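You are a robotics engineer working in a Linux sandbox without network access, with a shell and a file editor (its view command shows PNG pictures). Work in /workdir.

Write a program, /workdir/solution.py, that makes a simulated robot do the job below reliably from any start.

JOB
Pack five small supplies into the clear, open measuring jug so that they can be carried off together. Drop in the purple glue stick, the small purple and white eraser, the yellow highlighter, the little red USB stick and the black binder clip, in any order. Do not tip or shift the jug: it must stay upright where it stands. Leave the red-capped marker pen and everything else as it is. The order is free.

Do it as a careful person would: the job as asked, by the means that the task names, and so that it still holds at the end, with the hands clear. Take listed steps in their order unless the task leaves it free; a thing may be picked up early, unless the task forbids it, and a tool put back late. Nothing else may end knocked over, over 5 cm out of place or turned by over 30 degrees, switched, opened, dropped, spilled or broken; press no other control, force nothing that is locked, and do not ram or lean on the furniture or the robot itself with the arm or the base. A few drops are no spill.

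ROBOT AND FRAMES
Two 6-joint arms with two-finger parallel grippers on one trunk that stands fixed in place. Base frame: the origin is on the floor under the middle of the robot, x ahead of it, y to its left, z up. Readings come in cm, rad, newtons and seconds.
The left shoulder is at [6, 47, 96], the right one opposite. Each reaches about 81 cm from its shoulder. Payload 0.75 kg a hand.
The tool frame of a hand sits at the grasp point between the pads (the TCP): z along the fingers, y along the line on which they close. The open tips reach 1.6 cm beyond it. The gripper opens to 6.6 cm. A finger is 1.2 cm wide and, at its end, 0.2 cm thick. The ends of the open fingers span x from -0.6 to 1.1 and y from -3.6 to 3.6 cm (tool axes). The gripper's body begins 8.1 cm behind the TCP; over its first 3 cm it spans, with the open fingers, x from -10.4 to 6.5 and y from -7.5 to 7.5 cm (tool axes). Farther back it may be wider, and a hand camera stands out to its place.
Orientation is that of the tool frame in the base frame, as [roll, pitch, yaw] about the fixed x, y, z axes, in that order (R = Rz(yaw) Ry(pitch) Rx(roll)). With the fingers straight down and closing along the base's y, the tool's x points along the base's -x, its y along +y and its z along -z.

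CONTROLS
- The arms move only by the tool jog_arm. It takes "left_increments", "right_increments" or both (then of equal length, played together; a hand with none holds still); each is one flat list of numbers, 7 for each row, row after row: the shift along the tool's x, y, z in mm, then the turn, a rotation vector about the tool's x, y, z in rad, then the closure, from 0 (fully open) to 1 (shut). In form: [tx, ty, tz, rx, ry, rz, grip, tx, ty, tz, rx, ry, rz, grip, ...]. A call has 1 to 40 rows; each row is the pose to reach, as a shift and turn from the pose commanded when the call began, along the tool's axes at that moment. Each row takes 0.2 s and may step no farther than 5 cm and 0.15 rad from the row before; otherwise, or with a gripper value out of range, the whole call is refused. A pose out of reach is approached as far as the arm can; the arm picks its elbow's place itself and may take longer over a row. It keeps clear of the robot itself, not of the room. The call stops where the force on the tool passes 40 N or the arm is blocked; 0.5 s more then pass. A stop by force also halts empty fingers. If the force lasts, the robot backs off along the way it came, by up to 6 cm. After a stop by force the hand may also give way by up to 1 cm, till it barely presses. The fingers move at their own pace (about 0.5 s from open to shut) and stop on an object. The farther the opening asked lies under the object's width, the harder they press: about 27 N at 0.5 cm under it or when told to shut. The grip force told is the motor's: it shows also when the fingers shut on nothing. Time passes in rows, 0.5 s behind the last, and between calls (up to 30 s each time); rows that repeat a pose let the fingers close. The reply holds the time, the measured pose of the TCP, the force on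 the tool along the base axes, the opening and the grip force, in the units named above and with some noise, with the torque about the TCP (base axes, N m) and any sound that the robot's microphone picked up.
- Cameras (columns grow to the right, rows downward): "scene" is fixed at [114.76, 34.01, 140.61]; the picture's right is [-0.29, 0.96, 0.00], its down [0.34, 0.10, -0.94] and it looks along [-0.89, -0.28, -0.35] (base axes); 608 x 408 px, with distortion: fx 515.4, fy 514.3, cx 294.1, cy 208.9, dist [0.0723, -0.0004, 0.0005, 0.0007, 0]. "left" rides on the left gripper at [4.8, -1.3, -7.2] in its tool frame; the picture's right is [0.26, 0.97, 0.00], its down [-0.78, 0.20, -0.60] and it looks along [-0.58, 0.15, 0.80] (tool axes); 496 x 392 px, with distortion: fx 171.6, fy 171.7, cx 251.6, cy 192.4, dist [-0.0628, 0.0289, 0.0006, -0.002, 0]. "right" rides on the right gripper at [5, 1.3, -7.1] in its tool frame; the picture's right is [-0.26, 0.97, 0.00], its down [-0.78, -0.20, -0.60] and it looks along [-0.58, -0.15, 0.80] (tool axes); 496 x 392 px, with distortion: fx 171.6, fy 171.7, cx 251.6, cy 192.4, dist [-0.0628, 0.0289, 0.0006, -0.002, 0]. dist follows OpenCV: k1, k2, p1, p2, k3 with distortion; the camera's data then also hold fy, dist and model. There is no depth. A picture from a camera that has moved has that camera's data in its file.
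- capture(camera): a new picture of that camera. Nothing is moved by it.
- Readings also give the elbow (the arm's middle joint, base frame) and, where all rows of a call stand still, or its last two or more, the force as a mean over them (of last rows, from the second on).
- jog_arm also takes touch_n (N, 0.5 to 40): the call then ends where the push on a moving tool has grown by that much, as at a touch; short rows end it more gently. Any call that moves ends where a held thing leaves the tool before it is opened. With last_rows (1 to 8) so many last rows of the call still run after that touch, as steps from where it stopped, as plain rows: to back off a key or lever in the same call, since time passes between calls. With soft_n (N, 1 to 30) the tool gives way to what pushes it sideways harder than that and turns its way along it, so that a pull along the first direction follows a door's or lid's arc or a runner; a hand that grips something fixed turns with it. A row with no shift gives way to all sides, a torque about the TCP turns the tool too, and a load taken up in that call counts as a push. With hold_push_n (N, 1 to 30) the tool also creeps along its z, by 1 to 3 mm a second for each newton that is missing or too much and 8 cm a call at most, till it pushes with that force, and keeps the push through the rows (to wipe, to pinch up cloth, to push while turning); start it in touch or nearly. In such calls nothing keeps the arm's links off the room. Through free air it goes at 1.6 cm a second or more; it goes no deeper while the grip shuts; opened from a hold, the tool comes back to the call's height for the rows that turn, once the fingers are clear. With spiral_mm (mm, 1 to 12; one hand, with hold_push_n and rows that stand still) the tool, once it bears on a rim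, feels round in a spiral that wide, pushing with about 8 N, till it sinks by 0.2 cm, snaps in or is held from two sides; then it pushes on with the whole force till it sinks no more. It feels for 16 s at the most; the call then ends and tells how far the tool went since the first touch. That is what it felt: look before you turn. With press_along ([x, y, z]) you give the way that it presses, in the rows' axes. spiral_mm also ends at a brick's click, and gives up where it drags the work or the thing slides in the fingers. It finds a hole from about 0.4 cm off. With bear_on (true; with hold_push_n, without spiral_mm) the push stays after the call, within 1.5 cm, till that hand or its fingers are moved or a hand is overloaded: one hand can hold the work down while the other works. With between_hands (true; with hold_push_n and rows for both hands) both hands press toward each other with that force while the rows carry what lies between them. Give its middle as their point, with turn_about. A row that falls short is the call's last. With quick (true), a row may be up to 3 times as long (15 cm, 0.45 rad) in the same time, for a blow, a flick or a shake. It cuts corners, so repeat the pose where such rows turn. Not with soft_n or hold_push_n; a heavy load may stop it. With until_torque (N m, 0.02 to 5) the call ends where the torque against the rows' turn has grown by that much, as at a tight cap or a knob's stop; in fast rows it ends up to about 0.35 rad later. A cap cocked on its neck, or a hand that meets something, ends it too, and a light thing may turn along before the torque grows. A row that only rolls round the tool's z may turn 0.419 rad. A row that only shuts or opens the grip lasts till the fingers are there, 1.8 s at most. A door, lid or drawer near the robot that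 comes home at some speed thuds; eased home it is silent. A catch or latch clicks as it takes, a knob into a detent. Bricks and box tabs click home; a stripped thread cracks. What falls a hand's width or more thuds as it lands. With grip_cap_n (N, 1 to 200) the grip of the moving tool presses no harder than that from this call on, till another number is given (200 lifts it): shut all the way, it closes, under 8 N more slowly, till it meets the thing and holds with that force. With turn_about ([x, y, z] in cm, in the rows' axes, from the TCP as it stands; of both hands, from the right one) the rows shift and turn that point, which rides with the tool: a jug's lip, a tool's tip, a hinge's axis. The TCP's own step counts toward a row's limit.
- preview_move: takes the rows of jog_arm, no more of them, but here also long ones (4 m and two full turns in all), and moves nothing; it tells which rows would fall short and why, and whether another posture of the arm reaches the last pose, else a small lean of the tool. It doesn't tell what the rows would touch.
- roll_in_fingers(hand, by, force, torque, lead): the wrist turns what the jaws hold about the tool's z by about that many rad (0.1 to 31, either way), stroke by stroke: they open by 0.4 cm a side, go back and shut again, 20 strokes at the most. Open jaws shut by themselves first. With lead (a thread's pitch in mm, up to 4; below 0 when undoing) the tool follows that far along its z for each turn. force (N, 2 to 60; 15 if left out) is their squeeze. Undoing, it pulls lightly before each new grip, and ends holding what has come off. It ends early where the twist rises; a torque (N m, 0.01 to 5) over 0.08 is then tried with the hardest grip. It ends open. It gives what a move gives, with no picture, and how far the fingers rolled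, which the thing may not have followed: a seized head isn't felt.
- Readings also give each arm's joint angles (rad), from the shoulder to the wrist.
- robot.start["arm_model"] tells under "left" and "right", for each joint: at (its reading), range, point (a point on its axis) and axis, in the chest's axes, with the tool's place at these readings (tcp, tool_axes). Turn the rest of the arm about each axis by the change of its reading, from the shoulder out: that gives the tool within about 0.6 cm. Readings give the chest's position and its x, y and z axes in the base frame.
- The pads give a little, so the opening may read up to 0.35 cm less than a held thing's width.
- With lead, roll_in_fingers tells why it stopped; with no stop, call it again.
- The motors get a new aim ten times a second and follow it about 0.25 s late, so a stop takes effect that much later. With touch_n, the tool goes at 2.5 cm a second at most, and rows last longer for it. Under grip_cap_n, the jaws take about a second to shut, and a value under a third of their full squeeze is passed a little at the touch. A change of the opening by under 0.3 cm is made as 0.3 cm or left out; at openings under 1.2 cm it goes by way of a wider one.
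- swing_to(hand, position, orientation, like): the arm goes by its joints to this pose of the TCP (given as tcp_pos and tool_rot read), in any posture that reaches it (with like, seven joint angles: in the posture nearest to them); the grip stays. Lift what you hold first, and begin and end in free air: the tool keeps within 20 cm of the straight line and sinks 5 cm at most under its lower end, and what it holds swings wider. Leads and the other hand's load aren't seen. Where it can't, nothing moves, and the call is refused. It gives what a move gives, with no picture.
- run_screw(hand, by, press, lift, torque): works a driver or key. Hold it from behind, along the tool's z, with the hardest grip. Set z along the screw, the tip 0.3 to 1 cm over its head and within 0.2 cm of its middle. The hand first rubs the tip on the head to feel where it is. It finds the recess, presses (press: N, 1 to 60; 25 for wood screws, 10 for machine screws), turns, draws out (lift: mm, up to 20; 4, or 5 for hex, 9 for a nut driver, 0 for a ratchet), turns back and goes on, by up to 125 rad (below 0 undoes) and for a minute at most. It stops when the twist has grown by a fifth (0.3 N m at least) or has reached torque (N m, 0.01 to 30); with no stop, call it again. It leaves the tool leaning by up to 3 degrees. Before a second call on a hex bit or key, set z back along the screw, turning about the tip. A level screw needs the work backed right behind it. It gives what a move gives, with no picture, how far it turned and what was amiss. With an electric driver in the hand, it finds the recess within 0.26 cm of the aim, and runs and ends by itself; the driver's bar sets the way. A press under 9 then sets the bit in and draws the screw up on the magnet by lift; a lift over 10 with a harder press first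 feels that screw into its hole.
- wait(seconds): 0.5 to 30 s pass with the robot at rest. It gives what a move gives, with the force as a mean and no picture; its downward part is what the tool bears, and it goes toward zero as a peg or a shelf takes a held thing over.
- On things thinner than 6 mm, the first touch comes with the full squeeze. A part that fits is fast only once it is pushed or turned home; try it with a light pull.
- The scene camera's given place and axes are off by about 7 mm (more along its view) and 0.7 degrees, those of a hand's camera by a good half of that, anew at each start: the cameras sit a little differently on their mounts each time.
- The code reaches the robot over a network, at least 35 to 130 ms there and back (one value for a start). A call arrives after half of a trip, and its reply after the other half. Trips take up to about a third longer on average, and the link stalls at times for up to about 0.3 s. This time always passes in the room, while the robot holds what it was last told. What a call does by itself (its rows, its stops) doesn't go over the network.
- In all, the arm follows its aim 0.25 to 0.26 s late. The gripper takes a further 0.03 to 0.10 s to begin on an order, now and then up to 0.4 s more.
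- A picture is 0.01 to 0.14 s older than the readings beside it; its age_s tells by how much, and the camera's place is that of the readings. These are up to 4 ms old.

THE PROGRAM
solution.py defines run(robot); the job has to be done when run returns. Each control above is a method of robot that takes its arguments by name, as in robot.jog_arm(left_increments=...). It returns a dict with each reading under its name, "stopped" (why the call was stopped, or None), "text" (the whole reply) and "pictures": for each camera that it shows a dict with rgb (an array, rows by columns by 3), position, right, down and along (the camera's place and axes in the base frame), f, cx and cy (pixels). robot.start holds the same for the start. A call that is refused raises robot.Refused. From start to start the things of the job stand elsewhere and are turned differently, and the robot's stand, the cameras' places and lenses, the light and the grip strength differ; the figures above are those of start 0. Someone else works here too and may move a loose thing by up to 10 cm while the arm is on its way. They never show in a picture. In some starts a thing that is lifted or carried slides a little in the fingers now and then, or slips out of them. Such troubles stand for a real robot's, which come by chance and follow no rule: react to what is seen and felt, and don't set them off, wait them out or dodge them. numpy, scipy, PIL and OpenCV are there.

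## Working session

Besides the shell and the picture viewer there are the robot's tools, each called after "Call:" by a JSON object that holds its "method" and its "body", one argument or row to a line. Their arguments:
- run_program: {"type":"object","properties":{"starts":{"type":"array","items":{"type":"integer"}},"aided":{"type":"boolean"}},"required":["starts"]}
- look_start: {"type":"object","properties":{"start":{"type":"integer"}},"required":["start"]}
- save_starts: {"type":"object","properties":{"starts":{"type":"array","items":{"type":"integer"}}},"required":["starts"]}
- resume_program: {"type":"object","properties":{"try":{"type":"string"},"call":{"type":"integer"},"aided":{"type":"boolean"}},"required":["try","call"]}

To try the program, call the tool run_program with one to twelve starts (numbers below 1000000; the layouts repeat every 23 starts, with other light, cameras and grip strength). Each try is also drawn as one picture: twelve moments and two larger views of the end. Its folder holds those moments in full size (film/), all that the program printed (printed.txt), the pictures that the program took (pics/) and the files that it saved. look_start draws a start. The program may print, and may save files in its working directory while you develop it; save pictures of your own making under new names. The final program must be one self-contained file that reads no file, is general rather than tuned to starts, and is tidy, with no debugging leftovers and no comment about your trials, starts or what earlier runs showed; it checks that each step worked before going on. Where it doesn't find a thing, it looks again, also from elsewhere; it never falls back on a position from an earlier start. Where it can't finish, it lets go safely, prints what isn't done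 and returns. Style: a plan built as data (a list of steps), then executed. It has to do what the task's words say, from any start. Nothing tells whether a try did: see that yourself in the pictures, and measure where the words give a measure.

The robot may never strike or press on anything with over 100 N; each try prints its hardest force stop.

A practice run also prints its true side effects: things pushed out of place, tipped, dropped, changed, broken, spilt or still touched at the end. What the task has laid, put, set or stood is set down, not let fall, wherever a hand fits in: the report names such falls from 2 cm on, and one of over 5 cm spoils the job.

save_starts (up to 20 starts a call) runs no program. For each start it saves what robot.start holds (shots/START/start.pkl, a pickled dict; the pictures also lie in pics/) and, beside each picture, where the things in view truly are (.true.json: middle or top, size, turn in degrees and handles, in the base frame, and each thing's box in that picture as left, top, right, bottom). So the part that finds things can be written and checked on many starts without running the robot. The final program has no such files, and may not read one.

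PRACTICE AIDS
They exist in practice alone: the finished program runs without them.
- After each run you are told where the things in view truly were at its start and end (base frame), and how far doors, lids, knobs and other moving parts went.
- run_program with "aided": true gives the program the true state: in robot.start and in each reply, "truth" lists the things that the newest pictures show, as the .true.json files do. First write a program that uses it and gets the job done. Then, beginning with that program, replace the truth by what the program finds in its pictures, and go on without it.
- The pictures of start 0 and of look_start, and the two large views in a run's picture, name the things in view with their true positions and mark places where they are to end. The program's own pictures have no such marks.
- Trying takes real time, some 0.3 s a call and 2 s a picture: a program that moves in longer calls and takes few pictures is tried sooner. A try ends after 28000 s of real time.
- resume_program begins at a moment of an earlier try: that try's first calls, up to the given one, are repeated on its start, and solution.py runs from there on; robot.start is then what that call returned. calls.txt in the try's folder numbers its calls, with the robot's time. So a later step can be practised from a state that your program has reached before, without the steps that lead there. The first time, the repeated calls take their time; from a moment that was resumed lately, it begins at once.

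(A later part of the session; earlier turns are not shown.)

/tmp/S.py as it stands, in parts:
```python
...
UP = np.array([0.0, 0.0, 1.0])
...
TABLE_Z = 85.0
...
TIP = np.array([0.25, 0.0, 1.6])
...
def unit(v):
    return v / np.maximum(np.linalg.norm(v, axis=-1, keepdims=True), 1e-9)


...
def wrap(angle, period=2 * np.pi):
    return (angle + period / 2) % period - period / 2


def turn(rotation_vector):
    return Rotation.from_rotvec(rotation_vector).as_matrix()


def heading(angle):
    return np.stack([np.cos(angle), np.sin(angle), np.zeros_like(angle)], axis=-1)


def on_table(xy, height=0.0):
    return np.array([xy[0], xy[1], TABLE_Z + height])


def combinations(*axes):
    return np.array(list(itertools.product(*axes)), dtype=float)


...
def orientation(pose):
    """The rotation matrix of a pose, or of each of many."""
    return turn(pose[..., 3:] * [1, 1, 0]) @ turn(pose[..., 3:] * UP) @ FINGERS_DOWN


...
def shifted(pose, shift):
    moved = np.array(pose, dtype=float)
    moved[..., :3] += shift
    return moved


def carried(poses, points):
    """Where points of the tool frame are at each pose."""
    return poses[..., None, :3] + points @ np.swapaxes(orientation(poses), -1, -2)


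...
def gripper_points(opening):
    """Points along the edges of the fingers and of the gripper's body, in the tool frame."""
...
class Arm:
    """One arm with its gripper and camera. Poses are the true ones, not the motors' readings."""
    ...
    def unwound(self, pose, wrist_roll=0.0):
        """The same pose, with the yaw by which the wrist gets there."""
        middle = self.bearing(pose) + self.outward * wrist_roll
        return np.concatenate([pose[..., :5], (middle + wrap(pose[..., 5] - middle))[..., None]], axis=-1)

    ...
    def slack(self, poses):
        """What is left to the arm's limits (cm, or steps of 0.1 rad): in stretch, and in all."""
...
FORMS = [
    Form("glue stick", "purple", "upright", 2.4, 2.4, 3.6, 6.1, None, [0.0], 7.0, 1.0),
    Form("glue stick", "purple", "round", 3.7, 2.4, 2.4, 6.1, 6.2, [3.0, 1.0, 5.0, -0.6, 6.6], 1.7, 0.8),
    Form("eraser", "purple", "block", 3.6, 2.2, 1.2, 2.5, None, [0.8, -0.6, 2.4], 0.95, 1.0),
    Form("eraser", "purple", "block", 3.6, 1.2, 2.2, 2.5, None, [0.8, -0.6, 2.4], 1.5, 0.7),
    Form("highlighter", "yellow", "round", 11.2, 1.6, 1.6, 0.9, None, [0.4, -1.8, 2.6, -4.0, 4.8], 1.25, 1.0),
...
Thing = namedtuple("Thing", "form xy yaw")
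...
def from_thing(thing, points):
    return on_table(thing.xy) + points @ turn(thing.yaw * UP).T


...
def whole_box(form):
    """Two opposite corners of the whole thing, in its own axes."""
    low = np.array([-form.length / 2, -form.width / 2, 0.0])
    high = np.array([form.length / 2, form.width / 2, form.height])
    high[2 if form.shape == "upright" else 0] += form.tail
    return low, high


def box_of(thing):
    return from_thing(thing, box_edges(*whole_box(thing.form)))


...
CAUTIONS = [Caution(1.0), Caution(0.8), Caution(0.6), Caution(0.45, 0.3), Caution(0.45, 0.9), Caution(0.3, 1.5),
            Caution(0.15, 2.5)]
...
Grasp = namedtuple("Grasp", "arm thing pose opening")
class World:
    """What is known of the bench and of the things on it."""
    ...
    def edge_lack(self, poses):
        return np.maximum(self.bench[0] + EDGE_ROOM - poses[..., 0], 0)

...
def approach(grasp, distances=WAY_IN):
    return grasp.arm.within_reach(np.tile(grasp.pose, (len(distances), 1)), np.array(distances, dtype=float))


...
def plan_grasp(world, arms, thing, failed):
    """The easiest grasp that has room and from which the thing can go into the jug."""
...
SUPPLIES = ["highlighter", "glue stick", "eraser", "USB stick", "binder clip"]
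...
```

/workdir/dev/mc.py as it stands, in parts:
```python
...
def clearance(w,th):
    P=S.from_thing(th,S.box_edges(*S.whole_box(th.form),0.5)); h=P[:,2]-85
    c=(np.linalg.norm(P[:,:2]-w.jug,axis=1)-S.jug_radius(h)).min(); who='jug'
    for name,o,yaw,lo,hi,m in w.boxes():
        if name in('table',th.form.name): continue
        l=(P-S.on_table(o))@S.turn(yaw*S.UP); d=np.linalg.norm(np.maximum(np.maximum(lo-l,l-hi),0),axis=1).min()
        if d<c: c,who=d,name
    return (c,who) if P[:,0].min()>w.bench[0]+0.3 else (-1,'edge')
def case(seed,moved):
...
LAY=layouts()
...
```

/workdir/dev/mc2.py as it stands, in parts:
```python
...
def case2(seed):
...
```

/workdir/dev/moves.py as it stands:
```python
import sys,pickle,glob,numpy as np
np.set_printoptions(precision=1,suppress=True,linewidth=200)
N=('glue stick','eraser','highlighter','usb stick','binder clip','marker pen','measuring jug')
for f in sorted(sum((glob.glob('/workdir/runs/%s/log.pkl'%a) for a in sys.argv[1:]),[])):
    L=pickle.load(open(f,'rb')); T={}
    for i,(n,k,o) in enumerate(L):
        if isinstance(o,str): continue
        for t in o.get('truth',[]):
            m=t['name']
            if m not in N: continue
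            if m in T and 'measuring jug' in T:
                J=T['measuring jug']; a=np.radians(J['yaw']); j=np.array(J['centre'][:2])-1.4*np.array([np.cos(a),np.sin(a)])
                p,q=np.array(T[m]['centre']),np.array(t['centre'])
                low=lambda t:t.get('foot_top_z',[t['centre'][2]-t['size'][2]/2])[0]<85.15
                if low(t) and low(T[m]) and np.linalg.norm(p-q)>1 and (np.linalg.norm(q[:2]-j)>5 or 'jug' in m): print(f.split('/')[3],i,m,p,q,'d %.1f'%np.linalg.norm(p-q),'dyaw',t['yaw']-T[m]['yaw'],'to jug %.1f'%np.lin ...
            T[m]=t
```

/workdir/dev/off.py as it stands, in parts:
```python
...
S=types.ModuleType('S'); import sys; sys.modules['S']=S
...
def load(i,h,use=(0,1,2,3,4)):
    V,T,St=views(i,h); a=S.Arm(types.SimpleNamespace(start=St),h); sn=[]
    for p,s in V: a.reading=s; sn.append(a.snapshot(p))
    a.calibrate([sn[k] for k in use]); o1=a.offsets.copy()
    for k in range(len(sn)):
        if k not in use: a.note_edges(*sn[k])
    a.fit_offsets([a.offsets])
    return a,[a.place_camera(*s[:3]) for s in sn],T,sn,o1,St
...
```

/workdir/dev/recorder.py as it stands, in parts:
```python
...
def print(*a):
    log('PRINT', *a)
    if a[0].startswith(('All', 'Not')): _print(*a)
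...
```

```bash
cd /workdir/dev && cat pics.py; ls /workdir/runs/034_start58/pics | tail -60 | tr '\n' ' '
```

```text
from lib import *
import sys,glob
ims=[]
for arg in sys.argv[1:]:
    run,sel=arg.split(':'); L=pickle.load(open(glob.glob('/workdir/runs/%s/log.pkl'%run)[0],'rb'))
    for part in sel.split(','):
        a,b=(part.split('-')*2)[:2]
        for i in range(int(a),min(int(b)+1,len(L))):
            if L[i][0]=='capture':
                im=cv2.resize(np.array(list(L[i][2]['pictures'].values())[0]['rgb']),(496,392)); cv2.putText(im,'%s %d'%(run,i),(4,380),0,.7,(255,255,0),2); ims.append(im)
n=3 if len(ims)<=9 else 4 if len(ims)<=16 else 5
g=grid(ims,min(n,len(ims))); f=min(1,1500/g.shape[1]); save('z',cv2.resize(g,None,fx=f,fy=f,interpolation=cv2.INTER_AREA))
167_left.json 167_left.png 170_right.json 170_right.png 172_right.json 172_right.png 175_right.json 175_right.png 177_right.json 177_right.png 179_right.json 179_right.png 181_right.json 181_right.png 183_right.json 183_right.png 185_right.json 185_right.png 189_left.json 189_left.png 191_left.json 191_left.png 193_left.json 193_left.png 195_left.json 195_left.png 197_left.json 197_left.png 199_left.json 199_left.png 202_left.json 202_left.png 205_right.json 205_right.png 207_right.json 207_right.png 209_right.json 209_right.png 213_left.json 213_left.png 216_right.json 216_right.png 218_right.json 218_right.png 221_right.json 221_right.png 224_left.json 224_left.png 227_right.json 227_right.png 230_right.json 230_right.png 232_right.json 232_right.png 236_left.json 236_left.png 239_right.json 239_right.png 241_right.json 241_right.png 
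```

```bash
cd /workdir/dev && python pics.py 034_start58:128-146 && timeout 500 python moves.py '00[89]*' '01*' '02[01]*' '034*' | awk '{print}' | cut -c1-130 | tail -70
```

```text
010_start2 35 highlighter [ 50.6 -22.3  85.8] [ 53.5 -26.8  85.9] d 5.4 dyaw -6.0 to jug 33.2
010_start2 36 highlighter [ 53.5 -26.8  85.9] [ 54.8 -28.   85.8] d 1.8 dyaw 0.0 to jug 34.8
010_start5 129 binder clip [ 52.3 -23.4  85.8] [ 53.7 -21.2  85.8] d 2.6 dyaw -7.0 to jug 26.5
010_start8 108 usb stick [ 41.3 -13.   85.4] [41.2 -5.1 85.4] d 7.9 dyaw -24.0 to jug 8.0
011_start23 34 highlighter [ 49.9 -27.3  85.9] [ 51.2 -29.7  85.9] d 2.7 dyaw 1.0 to jug 33.7
011_start23 35 highlighter [ 51.2 -29.7  85.9] [ 52.9 -33.   85.9] d 3.7 dyaw 1.0 to jug 37.4
011_start24 36 highlighter [ 47.8 -30.7  85.8] [ 39.7 -35.8  85.8] d 9.6 dyaw -7.0 to jug 36.9
011_start27 88 eraser [44.2 11.9 85.6] [43.4 12.7 85.6] d 1.1 dyaw 0.0 to jug 14.3
011_start28 60 highlighter [48.2 -9.4 85.8] [ 47.9 -10.7  85.8] d 1.3 dyaw -330.0 to jug 14.5
011_start31 52 highlighter [ 42.5 -23.8  85.8] [ 39.9 -23.2  85.8] d 2.7 dyaw -1.0 to jug 26.0
011_start31 53 highlighter [ 39.9 -23.2  85.8] [ 35.6 -22.3  85.8] d 4.4 dyaw -3.0 to jug 25.6
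011_start32 34 highlighter [ 48.8 -16.7  85.8] [ 46.1 -16.5  85.9] d 2.7 dyaw 1.0 to jug 16.0
011_start32 35 highlighter [ 46.1 -16.5  85.9] [ 39.8 -15.1  85.8] d 6.5 dyaw 4.0 to jug 14.7
012_start48 87 glue stick [48.  14.9 86.3] [43.8 10.4 86.3] d 6.2 dyaw -177.0 to jug 7.3
012_start49 128 eraser [55.  16.3 85.6] [55.6  8.  85.6] d 8.3 dyaw -2.0 to jug 17.8
012_start49 190 usb stick [ 38.7 -14.5  10.8] [65.9 -8.2  0.4] d 29.8 dyaw 135.0 to jug 22.2
012_start50 54 highlighter [ 48.1 -27.4  85.9] [ 51.2 -22.8  85.9] d 5.5 dyaw -2.0 to jug 23.9
012_start50 56 highlighter [ 51.3 -22.7  85.9] [ 53.4 -19.5  85.9] d 3.8 dyaw -2.0 to jug 22.2
013_start46 53 highlighter [ 49.6 -26.5  85.8] [ 49.1 -19.8  85.8] d 6.7 dyaw -19.0 to jug 24.0
013_start48 86 glue stick [47.1 17.6 86.3] [40.7 14.5 86.2] d 7.1 dyaw -1.0 to jug 10.7
013_start48 205 binder clip [ 34.  -25.1  85.8] [ 34.6 -26.4  85.8] d 1.4 dyaw -7.0 to jug 30.8
013_start48 206 binder clip [ 34.6 -26.4  85.8] [ 36.1 -30.4  85.8] d 4.3 dyaw -16.0 to jug 34.5
013_start53 60 highlighter [ 53.4 -37.2  85.9] [ 51.  -35.1  85.9] d 3.2 dyaw 0.0 to jug 29.4
013_start53 61 highlighter [ 51.  -35.1  85.9] [ 50.1 -34.2  85.9] d 1.3 dyaw 0.0 to jug 28.3
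013_start53 62 highlighter [ 50.1 -34.2  85.9] [ 47.3 -31.6  85.9] d 3.8 dyaw -1.0 to jug 24.9
013_start54 36 highlighter [ 43.6 -24.3  85.9] [ 45.2 -27.5  85.9] d 3.6 dyaw -1.0 to jug 30.7
013_start54 37 highlighter [ 45.2 -27.5  85.9] [ 47.8 -32.5  85.9] d 5.6 dyaw -2.0 to jug 36.1
014_start56 146 eraser [34.4  9.2 85.6] [36.7  3.2 85.6] d 6.4 dyaw 13.0 to jug 12.6
014_start57 181 usb stick [ 52.1 -13.9  86.8] [ 52.1 -13.9  85.4] d 1.4 dyaw -1.0 to jug 10.4
014_start57 225 binder clip [ 51.3 -14.9  87.1] [ 50.  -16.4  85.8] d 2.4 dyaw 2.0 to jug 13.2
014_start69 194 usb stick [ 34.3 -13.6  85.5] [38.8 -9.4 85.4] d 6.2 dyaw 18.0 to jug 10.4
015_start52 89 glue stick [50.1 34.3 86.3] [50.7 39.6 86.3] d 5.3 dyaw -180.0 to jug 32.0
015_start70 39 highlighter [ 47.8 -30.7  85.9] [ 46.8 -30.9  86.6] d 1.2 dyaw -7.0 to jug 32.6
015_start70 128 eraser [13.  79.4  6.7] [ 31.4 116.9   0.6] d 42.2 dyaw -38.0 to jug 116.1
015_start71 102 eraser [35.5 18.5 85.6] [35.  21.2 85.6] d 2.7 dyaw 2.0 to jug 18.3
015_start71 103 eraser [35.  21.2 85.6] [34.  26.6 85.6] d 5.5 dyaw 2.0 to jug 23.7
015_start76 89 glue stick [53.9  2.3 90. ] [53.3  1.5 89.9] d 1.0 dyaw 1.0 to jug 16.6
015_start77 122 eraser [33.3 20.3 85.6] [34.9 17.9 85.6] d 2.9 dyaw -3.0 to jug 16.0
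015_start77 123 eraser [34.9 17.9 85.6] [36.5 15.4 85.6] d 3.0 dyaw -2.0 to jug 13.1
015_start77 124 eraser [36.5 15.4 85.6] [37.3 14.2 85.6] d 1.4 dyaw 1.0 to jug 11.7
016_start79 83 eraser [34.4  9.2 85.6] [34.6  1.3 85.6] d 7.9 dyaw 16.0 to jug 10.6
016_start96 34 highlighter [ 48.8 -27.2  85.8] [ 48.2 -24.7  85.9] d 2.6 dyaw 1.0 to jug 24.6
016_start96 35 highlighter [ 48.2 -24.7  85.9] [ 47.4 -21.4  85.9] d 3.4 dyaw 1.0 to jug 21.2
016_start96 36 highlighter [ 47.4 -21.4  85.9] [ 47.  -19.9  85.9] d 1.6 dyaw 0.0 to jug 19.6
016_start97 82 eraser [38.8 17.3 85.6] [38.6 19.7 85.6] d 2.4 dyaw 1.0 to jug 17.4
016_start97 83 eraser [38.6 19.7 85.6] [38.2 24.7 85.6] d 5.0 dyaw 2.0 to jug 22.4
019_start16 160 binder clip [ 28.8 -37.4  85.8] [ 30.  -38.7  85.8] d 1.8 dyaw 5.0 to jug 38.6
019_start16 161 binder clip [ 30.  -38.7  85.8] [ 32.  -41.   85.8] d 3.0 dyaw 2.0 to jug 41.0
019_start36 84 eraser [43.8 18.5 85.6] [50.4 21.5 85.6] d 7.2 dyaw -1.0 to jug 20.9
019_start37 95 eraser [38.5 16.7 85.6] [38.6 20.1 85.6] d 3.4 dyaw 1.0 to jug 15.2
019_start40 33 highlighter [ 48.5 -12.5  85.8] [50.1 -7.3 85.9] d 5.4 dyaw 2.0 to jug 15.6
019_start40 34 highlighter [50.1 -7.3 85.9] [50.6 -6.2 85.8] d 1.2 dyaw 0.0 to jug 15.2
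019_start40 35 highlighter [50.6 -6.2 85.8] [51.2 -4.9 85.8] d 1.4 dyaw 1.0 to jug 14.9
019_start44 80 eraser [39.5 15.5 85.6] [40.4 10.4 85.6] d 5.2 dyaw 1.0 to jug 17.7
019_start44 82 eraser [40.6  9.6 85.6] [41.1  6.9 85.6] d 2.7 dyaw 0.0 to jug 14.7
020_start60 82 eraser [38.6 16.8 85.6] [43.  20.8 85.6] d 5.9 dyaw 1.0 to jug 16.4
020_start60 84 eraser [43.2 21.  85.6] [44.  21.7 85.6] d 1.1 dyaw 1.0 to jug 17.5
020_start64 128 binder clip [ 31.8 -32.8  85.8] [ 34.6 -32.5  85.8] d 2.8 dyaw 11.0 to jug 31.5
020_start64 129 binder clip [ 34.6 -32.5  85.8] [ 36.  -32.4  85.8] d 1.4 dyaw 4.0 to jug 31.3
020_start64 130 binder clip [ 36.  -32.4  85.8] [ 38.2 -32.1  85.8] d 2.2 dyaw 4.0 to jug 31.0
020_start66 127 binder clip [ 37.3 -30.2  85.8] [ 30.3 -35.2  85.8] d 8.6 dyaw -8.0 to jug 34.7
021_start126 39 highlighter [ 56.7 -18.2  85.9] [ 55.6 -21.3  85.9] d 3.3 dyaw 2.0 to jug 17.9
021_start126 40 highlighter [ 55.6 -21.3  85.9] [ 52.9 -26.4  85.8] d 5.8 dyaw 1.0 to jug 22.8
034_start4607 37 highlighter [ 52.4 -37.4  85.8] [ 48.  -33.6  85.9] d 5.8 dyaw -1.0 to jug 27.0
034_start58 45 highlighter [ 55.1 -16.6  85.8] [ 54.8 -14.6  85.9] d 2.0 dyaw 26.0 to jug 21.1
034_start58 130 binder clip [ 44.3 -16.2  85.8] [46.2 -7.9 85.8] d 8.5 dyaw 9.0 to jug 11.4
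034_start81 45 highlighter [ 55.1 -16.6  85.8] [ 55.  -14.8  85.9] d 1.8 dyaw 27.0 to jug 21.4
034_start81 59 highlighter [ 51.3 -15.8  85.8] [ 52.  -20.9  85.8] d 5.1 dyaw -1.0 to jug 25.7
034_start81 60 highlighter [ 52.  -20.9  85.8] [ 52.7 -22.8  85.8] d 2.0 dyaw -2.0 to jug 27.7
034_start81 61 highlighter [ 52.7 -22.8  85.8] [ 53.  -23.8  85.8] d 1.0 dyaw 0.0 to jug 28.7
```

View /workdir/pics/z.png

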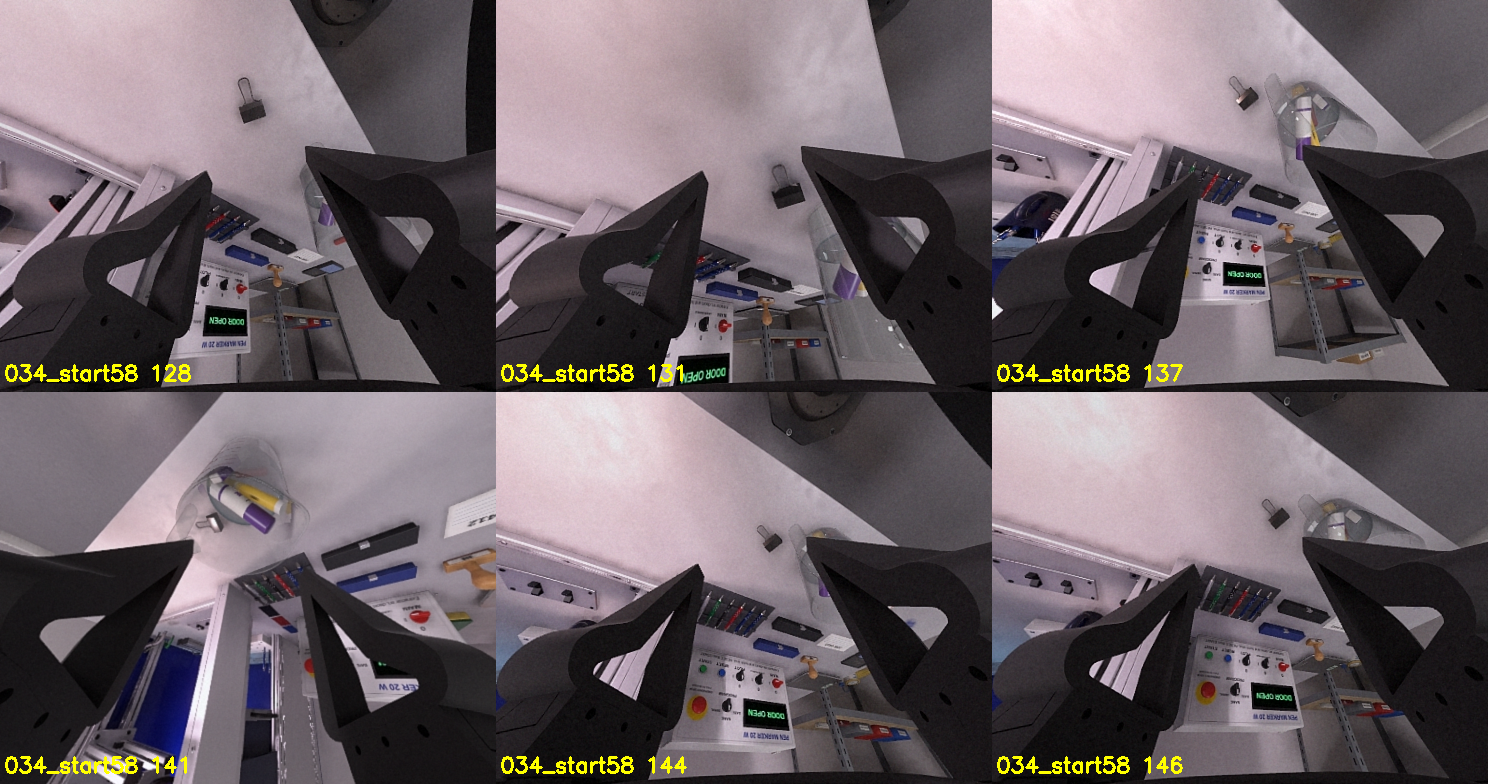

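```bash
cd /workdir/dev && cat > mc4.py <<'EOF'
# collect cases with no grasp
from mc import *
import mc2
def make(kind,seed): return case(seed,1) if kind==1 else case(seed,2) if kind==2 else mc2.case2(seed)
def one(a):
    w,arms,th=make(*a)
    for k in (0,3,6):
        w.caution=S.CAUTIONS[k]
        if S.plan_grasp(w,arms,th,[]): return a,k
    return a,-1
if __name__=='__main__':
    from multiprocessing import Pool
    A=[(1,s) for s in range(690)]+[(3,s) for s in range(230)]+[(2,s) for s in range(92)]
    with Pool(2) as p: R=p.map(one,A,4)
    pickle.dump(R,open('/tmp/mc4.pkl','wb'))
    for kind in(1,2,3): print(kind,[sum(k==q and a[0]==kind for a,k in R) for q in(0,3,6,-1)])
    for a,k in R:
        if k<0:
            w,arms,th=make(*a); print('  ',a,th.form.name,(th.xy-w.bench)*[1,-1],'x %.0f'%th.xy[0],round(np.degrees(S.wrap(th.yaw))),'%.1f %s'%clearance(w,th),'from jug',th.xy-w.jug,'h %.0f'%np.degrees(w.handles[1]))
EOF
OMP_NUM_THREADS=1 OPENBLAS_NUM_THREADS=1 timeout 3000 python mc4.py
```

```text
Still running in the background as job /tmp/bash_jobs.1000/2e1e70cc135f (pid 9453).
```

```bash
cat /tmp/bash_jobs.1000/2e1e70cc135f/stdout | cut -c1-130
```

```text
1 [673, 7, 5, 5]
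2 [89, 2, 1, 0]
3 [77, 34, 21, 98]
   (1, 51) eraser [12.9 54.3] x 43 2 0.2 jug from jug [0.6 6.1] h 159
   (1, 199) USB stick [14.1 66.6] x 44 -132 0.3 jug from jug [ 2.9 -5.7] h 63
   (1, 443) binder clip [29.6 87.3] x 60 -178 0.8 cabinet from jug [ 12.8 -36.7] h -156
   (1, 605) glue stick [19.7 59.4] x 50 -55 0.6 jug from jug [7.6 0.6] h -140
   (1, 652) USB stick [18.3 69.6] x 48 -5 4.5 jug from jug [ 9.3 -6.9] h 67
   (3, 4) highlighter [19.3 59.2] x 49 -83 0.4 jug from jug [5.9 0.7] h 160
   (3, 8) highlighter [13.5 63.5] x 43 -131 0.1 jug from jug [ 4.5 -3.4] h -62
   (3, 12) highlighter [13.3 62.6] x 48 48 0.1 jug from jug [ 4.9 -3. ] h -90
   (3, 27) glue stick [19.4 58.7] x 49 -104 1.1 jug from jug [7.8 2.1] h 71
   (3, 45) glue stick [ 5.5 54.8] x 35 -105 0.1 jug from jug [-5.3  3.8] h 26
   (3, 46) eraser [13.2 51.6] x 43 -32 1.1 jug from jug [5.  4.9] h 146
   (3, 47) eraser [17.1 58.6] x 47 112 0.3 jug from jug [6.2 1. ] h 87
   (3, 48) eraser [ 3.4 53.6] x 33 19 0.1 jug from jug [-4.8  4.6] h -40
   (3, 49) eraser [19.  53.6] x 54 -178 1.2 jug from jug [9.6 3.7] h -49
   (3, 50) eraser [21.  61.3] x 51 114 1.8 jug from jug [ 8.6 -0.6] h 103
   (3, 52) eraser [ 8.7 49.3] x 39 -99 0.4 jug from jug [-5.8  2.9] h 42
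   (3, 53) eraser [19.1 58.1] x 49 -50 1.1 jug from jug [6.7 2.7] h -176
   (3, 54) eraser [15.8 59.6] x 46 -99 0.0 jug from jug [6.  0.5] h -100
   (3, 55) eraser [ 4.8 57.5] x 35 -65 0.2 jug from jug [-7.6  2.8] h 120
   (3, 57) eraser [22.9 57.1] x 58 -78 1.1 jug from jug [6.8 0.8] h 66
   (3, 60) eraser [14.  51.5] x 39 -177 0.9 jug from jug [0.6 6.7] h -63
   (3, 61) eraser [ 9.3 52.5] x 39 -10 0.1 jug from jug [-1.5  6.2] h -45
   (3, 62) eraser [12.3 58.4] x 37 44 2.1 jug from jug [ 8.8 -1. ] h 39
   (3, 64) eraser [ 7.3 54.4] x 37 -145 0.1 jug from jug [-2.5  5.5] h 160
   (3, 65) eraser [15.9 53.9] x 46 -10 1.9 jug from jug [7.4 4.6] h -163
   (3, 69) USB stick [ 8.9 61.6] x 39 30 0.4 jug from jug [ 3.2 -5.1] h 29
   (3, 70) USB stick [14.1 62.8] x 44 -162 0.9 jug from jug [ 4.1 -5.5] h -43
   (3, 71) USB stick [14.6 60.4] x 45 79 0.2 jug from jug [ 5.5 -2.7] h -89
   (3, 74) USB stick [ 6.4 62.4] x 36 91 0.1 jug from jug [-5.7 -1.6] h 142
   (3, 75) USB stick [19.7 55.4] x 50 21 1.0 jug from jug [ 3.9 -5.6] h -103
   (3, 77) USB stick [ 4.2 64.2] x 34 -79 0.3 jug from jug [-5.7 -1.4] h 103
   (3, 80) USB stick [13.7 63.1] x 49 151 0.2 jug from jug [-2.8 -5.2] h 85
   (3, 82) USB stick [15.2 62.5] x 50 -132 1.1 jug from jug [ 6.7 -2.6] h 179
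   (3, 83) USB stick [19.1 63.2] x 44 -160 1.0 jug from jug [ 5.6 -5. ] h -66
   (3, 84) USB stick [ 4.7 61.5] x 35 74 0.9 jug from jug [-6.9 -0.4] h 84
   (3, 85) USB stick [ 8.  61.9] x 33 34 0.3 jug from jug [ 2.1 -5.7] h -164
   (3, 86) USB stick [ 7.9 65.7] x 38 178 1.0 jug from jug [ 0.6 -6.6] h 42
   (3, 87) USB stick [ 7.4 66.7] x 37 -177 1.0 jug from jug [ 0.2 -6.7] h 25
   (3, 88) USB stick [ 6. 63.] x 36 157 0.0 jug from jug [-1.6 -5.5] h -106
   (3, 89) USB stick [ 6.4 63.6] x 31 178 0.1 jug from jug [-0.9 -5.7] h 27
   (3, 90) USB stick [ 9.5 58.6] x 45 108 0.2 jug from jug [-4.9 -3.7] h -46
   (3, 91) USB stick [17.6 55.3] x 48 -67 0.3 jug from jug [5.8 1.3] h -78
   (3, 92) binder clip [12.7 60.7] x 43 -141 1.1 jug from jug [ 6.9 -4. ] h 36
   (3, 95) binder clip [12.  65.6] x 47 -165 1.0 jug from jug [ 3.  -6.8] h 15
   (3, 96) binder clip [ 5.4 62.8] x 35 92 0.3 jug from jug [-6.6 -2.1] h 83
   (3, 99) binder clip [14.1 66.6] x 44 -146 0.9 jug from jug [ 4.5 -5.6] h 2
   (3, 100) binder clip [17.7 64.6] x 48 -137 0.2 jug from jug [ 7.4 -2. ] h 121
   (3, 101) binder clip [ 8.9 66. ] x 39 120 0.3 jug from jug [-4.1 -6.4] h 160
   (3, 102) binder clip [11.2 66.4] x 41 -147 0.1 jug from jug [ 3.8 -5.2] h -122
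   (3, 103) binder clip [22.9 61.6] x 58 136 0.3 jug from jug [ 6.9 -6.3] h -67
   (3, 107) binder clip [16.1 64.7] x 46 -66 0.2 jug from jug [ 5.2 -3.9] h 53
   (3, 110) binder clip [17.  62.8] x 47 20 1.2 jug from jug [ 7.2 -2.8] h 155
   (3, 115) highlighter [11.3 60.5] x 41 57 0.3 jug from jug [ 4.7 -3.4] h 73
   (3, 118) highlighter [20.1 57.8] x 55 -55 2.2 jug from jug [8.6 1.2] h 155
   (3, 124) highlighter [17.6 61.6] x 48 81 0.2 jug from jug [ 5.6 -1.1] h 103
   (3, 132) highlighter [12.9 61.2] x 43 45 0.1 jug from jug [ 3.7 -4.2] h -129
   (3, 139) glue stick [16.6 55.8] x 47 131 0.3 jug from jug [6.8 1.7] h -30
   (3, 140) glue stick [ 2.1 62.9] x 32 84 0.1 jug from jug [-6.4 -2.6] h 60
   (3, 144) glue stick [22.9 54.6] x 53 104 0.3 jug from jug [ 7.  -2.1] h 105
   (3, 145) glue stick [ 3.6 59.7] x 34 50 0.1 jug from jug [-6.3  2. ] h 36
   (3, 154) glue stick [14.3 55.3] x 39 -137 0.2 jug from jug [11.  2.] h 30
   (3, 157) glue stick [12.5 54.5] x 42 -67 0.1 jug from jug [5.4 3. ] h -85
   (3, 159) glue stick [23.5 60.7] x 59 99 1.0 jug from jug [ 7.6 -3.5] h 112
   (3, 161) eraser [ 8.4 48.8] x 38 -57 0.2 jug from jug [2.8 6.7] h -11
   (3, 162) eraser [21.5 57.3] x 51 -175 0.2 jug from jug [9.2 0.3] h -154
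   (3, 163) eraser [16.9 55.8] x 47 -18 1.9 jug from jug [7.2 4.7] h 110
   (3, 166) eraser [16.3 56.2] x 46 -14 1.0 jug from jug [5.6 5.1] h 78
   (3, 168) eraser [ 5.5 56.1] x 35 -106 0.3 jug from jug [-5.3  3.4] h -83
   (3, 169) eraser [14.2 60.8] x 44 -86 0.2 jug from jug [6.  0.4] h -8
   (3, 170) eraser [23.  61.2] x 53 158 1.9 jug from jug [11.  -0.8] h 103
   (3, 174) eraser [14.5 60.4] x 50 109 0.1 jug from jug [6.2 0.1] h 151
   (3, 176) eraser [14.4 53.7] x 44 -23 1.0 jug from jug [1.4 6.8] h 147
   (3, 178) eraser [15.1 60. ] x 45 89 0.9 jug from jug [ 6.7 -0.6] h 94
   (3, 179) eraser [10.7 53.8] x 41 -173 0.4 jug from jug [0.9 6.3] h 151
   (3, 180) eraser [11.9 60.3] x 42 75 0.2 jug from jug [ 6.  -0.7] h 27
   (3, 181) eraser [ 3.5 55.4] x 29 -108 0.3 jug from jug [-5.4  3.3] h 103
   (3, 182) eraser [23.8 56.7] x 59 82 2.1 jug from jug [ 7.7 -2. ] h -120
   (3, 183) eraser [ 9.8 53.4] x 40 29 0.3 jug from jug [-3.5  5. ] h 163
   (3, 185) USB stick [16.1 60.3] x 46 -114 0.2 jug from jug [ 4.8 -3.4] h -101
   (3, 189) USB stick [17.8 61.8] x 48 149 0.0 jug from jug [ 8.2 -2. ] h -5
   (3, 190) USB stick [18.6 56.3] x 49 9 0.1 jug from jug [ 4.5 -4.9] h 11
   (3, 191) USB stick [18.6 64.9] x 49 -148 0.8 jug from jug [ 6.2 -3.8] h 170
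   (3, 192) USB stick [12.8 67. ] x 43 -137 0.3 jug from jug [ 4.  -4.5] h 57
   (3, 193) USB stick [16.7 59.7] x 47 -73 0.3 jug from jug [ 6.4 -0.6] h 2
   (3, 197) USB stick [17.7 59.8] x 53 -146 1.1 jug from jug [9.3 0.6] h 156
   (3, 198) USB stick [14.  66.6] x 39 166 0.0 jug from jug [-0.4 -5.7] h 107
   (3, 201) USB stick [ 3.5 60.7] x 33 -67 1.1 jug from jug [-6.2 -2.5] h 177
   (3, 203) USB stick [14.4 59.2] x 44 -102 0.9 jug from jug [6.9 1.1] h 101
   (3, 206) USB stick [ 9.4 63.5] x 39 149 0.0 jug from jug [-3.5 -4.5] h 130
   (3, 207) binder clip [ 8.6 60.8] x 39 5 0.2 jug from jug [ 1.8 -6.4] h -81
   (3, 208) binder clip [10.7 66. ] x 41 151 0.9 jug from jug [-1.6 -7.4] h 164
   (3, 209) binder clip [16.1 61.6] x 46 88 1.0 jug from jug [ 7.2 -3.8] h -77
   (3, 211) binder clip [12.3 66. ] x 42 33 0.4 jug from jug [ 1.5 -7. ] h -19
   (3, 213) binder clip [11.1 58.5] x 41 127 0.3 jug from jug [-3.6 -6.2] h 54
   (3, 214) binder clip [21.  63.1] x 51 141 0.0 jug from jug [ 8.9 -3. ] h -146
   (3, 215) binder clip [11.7 71. ] x 42 139 0.2 jug from jug [ 1.  -8.9] h 148
   (3, 216) binder clip [18.  63.8] x 48 -135 0.2 jug from jug [ 5.1 -4.1] h 151
   (3, 217) binder clip [14.3 64.3] x 44 -108 0.3 jug from jug [ 6.7 -0.8] h 129
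   (3, 221) binder clip [10.8 65.9] x 36 138 0.0 jug from jug [-1.9 -6.8] h -16
   (3, 223) binder clip [10.5 62.5] x 36 64 0.2 jug from jug [ 4.9 -5. ] h 139
   (3, 226) binder clip [13.8 61.5] x 44 -125 0.4 jug from jug [ 7.3 -1.4] h 62
   (3, 227) binder clip [12.3 61.4] x 37 51 0.2 jug from jug [ 5.1 -4.1] h -1
   (3, 229) binder clip [20.6 63.4] x 51 -83 2.2 jug from jug [ 7.6 -4.5] h 137
```

```bash
cd /workdir/dev && cat > mc5.py <<'EOF'
from mc import *
from mc4 import make
import itertools
def c58():
    St=LAY[12][1]
    w=S.World(); w.bench=np.array([34.85,62.96]); w.jug=np.array([43.45,3.1]); w.handles=np.radians([252,258,264]); w.packed=S.SUPPLIES[:4]
    th=S.Thing(S.FORMS[8],np.array([46.6,-6.3]),np.radians(161+90)); w.things['binder clip']=th
    return w,[S.Arm(types.SimpleNamespace(start=St),h) for h in('left','right')],th
CODE='''
def open_ways(world, thing):
    shifts = np.linspace(0, 7.0, 8)[:, None] * heading(thing.yaw+np.radians(np.arange(0.0, 360, 15)))[:, None]
    room = world.clearance(box_of(thing) + shifts[:, :, None], ("table", thing.form.name))
    ease = room - 2 * world.edge_lack(on_table(thing.xy) + shifts)
    gain = (ease[:, -1] - ease[:, 0]) * (room.min(axis=1) > np.minimum(room[:, 0], 0) - 0.1)
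    return [shifts[k, -1] for k in np.argsort(-gain) if gain[k] > 1]
def plan_push(world, arms, thing):
    shape=gripper_points(0); low,high=whole_box(thing.form); ignore=("table",thing.form.name)
    way,lean,yaw=np.radians(combinations(range(0,360,20),range(0,51,10),range(0,360,30))).T
    for shift in open_ways(world,thing):
        d=(unit(shift)@turn(thing.yaw*UP))
        back=np.min(((high-low)[:2]/2+0.9)/np.maximum(np.abs(d[:2]),1e-6))
        spot=from_thing(thing,(low+high)/2*[1,1,0]-back*d)+0.3*UP
        for arm in arms:
            poses=np.column_stack([np.tile(spot,(len(way),1)),lean*np.cos(way),lean*np.sin(way),yaw])
            poses=arm.unwound(shifted(poses,-orientation(poses)@TIP))
            ok=(arm.slack(poses)[1]>0)&(carried(poses,shape)[...,2].min(axis=1)>TABLE_Z-0.1)
            poses=poses[ok]
            for f in (0.5,0,0.25,0.75,1.1):
                if len(poses): q=shifted(poses,f*shift); poses=poses[(world.room(q,shape,ignore)>0.1)&(arm.slack(q)[1]>-0.5)]
            for p in poses:
                g=Grasp(arm,thing,p,0); path=approach(g)
                if world.room(path,shape,ignore).min()>0.1 and arm.slack(path)[1].min()>-0.5: return g,shift
'''
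exec(CODE,S.__dict__)
def one(a):
    w,arms,th=make(*a) if a[0] else c58()
    for k in (3,5):
        w.caution=S.CAUTIONS[k]; r=S.plan_push(w,arms,th)
        if r:
            t2=th._replace(xy=th.xy+r[1][:2]); w.things[th.form.name]=t2
            return a,th.form.name,k,bool(S.plan_grasp(w,arms,t2,[])),round(np.degrees(S.wrap(np.arctan2(r[1][1],r[1][0])-th.yaw)))
    return a,th.form.name,-1,False,0
if __name__=='__main__':
    from multiprocessing import Pool
    A=[(0,0)]+[a for a,k in pickle.load(open('/tmp/mc4.pkl','rb')) if k<0]
    with Pool(2) as p: R=p.map(one,A,2)
    print(R[:6])
    for n in S.SUPPLIES:
        r=[x for x in R if x[1]==n]; print(n,len(r),'push',[sum(x[2]==k for x in r) for k in(3,5)],'then grasp',sum(x[3] for x in r),[x[4] for x in r if x[2]>0])
EOF
OMP_NUM_THREADS=1 OPENBLAS_NUM_THREADS=1 timeout 570 python mc5.py
```

```text
[((0, 0), 'binder clip', 3, True, 75), ((1, 51), 'eraser', 3, True, 135), ((1, 199), 'USB stick', 3, True, 120), ((1, 443), 'binder clip', 3, True, 75), ((1, 605), 'glue stick', -1, False, 0), ((1, 652), 'USB stick', 3, True, -105)]
highlighter 7 push [1, 1] then grasp 2 [-15, -15]
glue stick 10 push [5, 0] then grasp 5 [-180, -150, 0, 0, 75]
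eraser 31 push [16, 1] then grasp 17 [135, 90, 15, -165, -15, -30, 30, -45, 90, 60, 105, 90, -180, 150, -165, -180, 0]
USB stick 30 push [16, 0] then grasp 15 [120, -105, -15, 0, 165, 0, -30, 150, 135, 165, -180, -105, 45, 150, 0, 150]
binder clip 26 push [17, 4] then grasp 18 [75, 75, 60, 135, -180, 30, 165, 165, 165, -45, 30, 150, -180, 165, 105, 15, 150, 165, -30, 165, -45]
```

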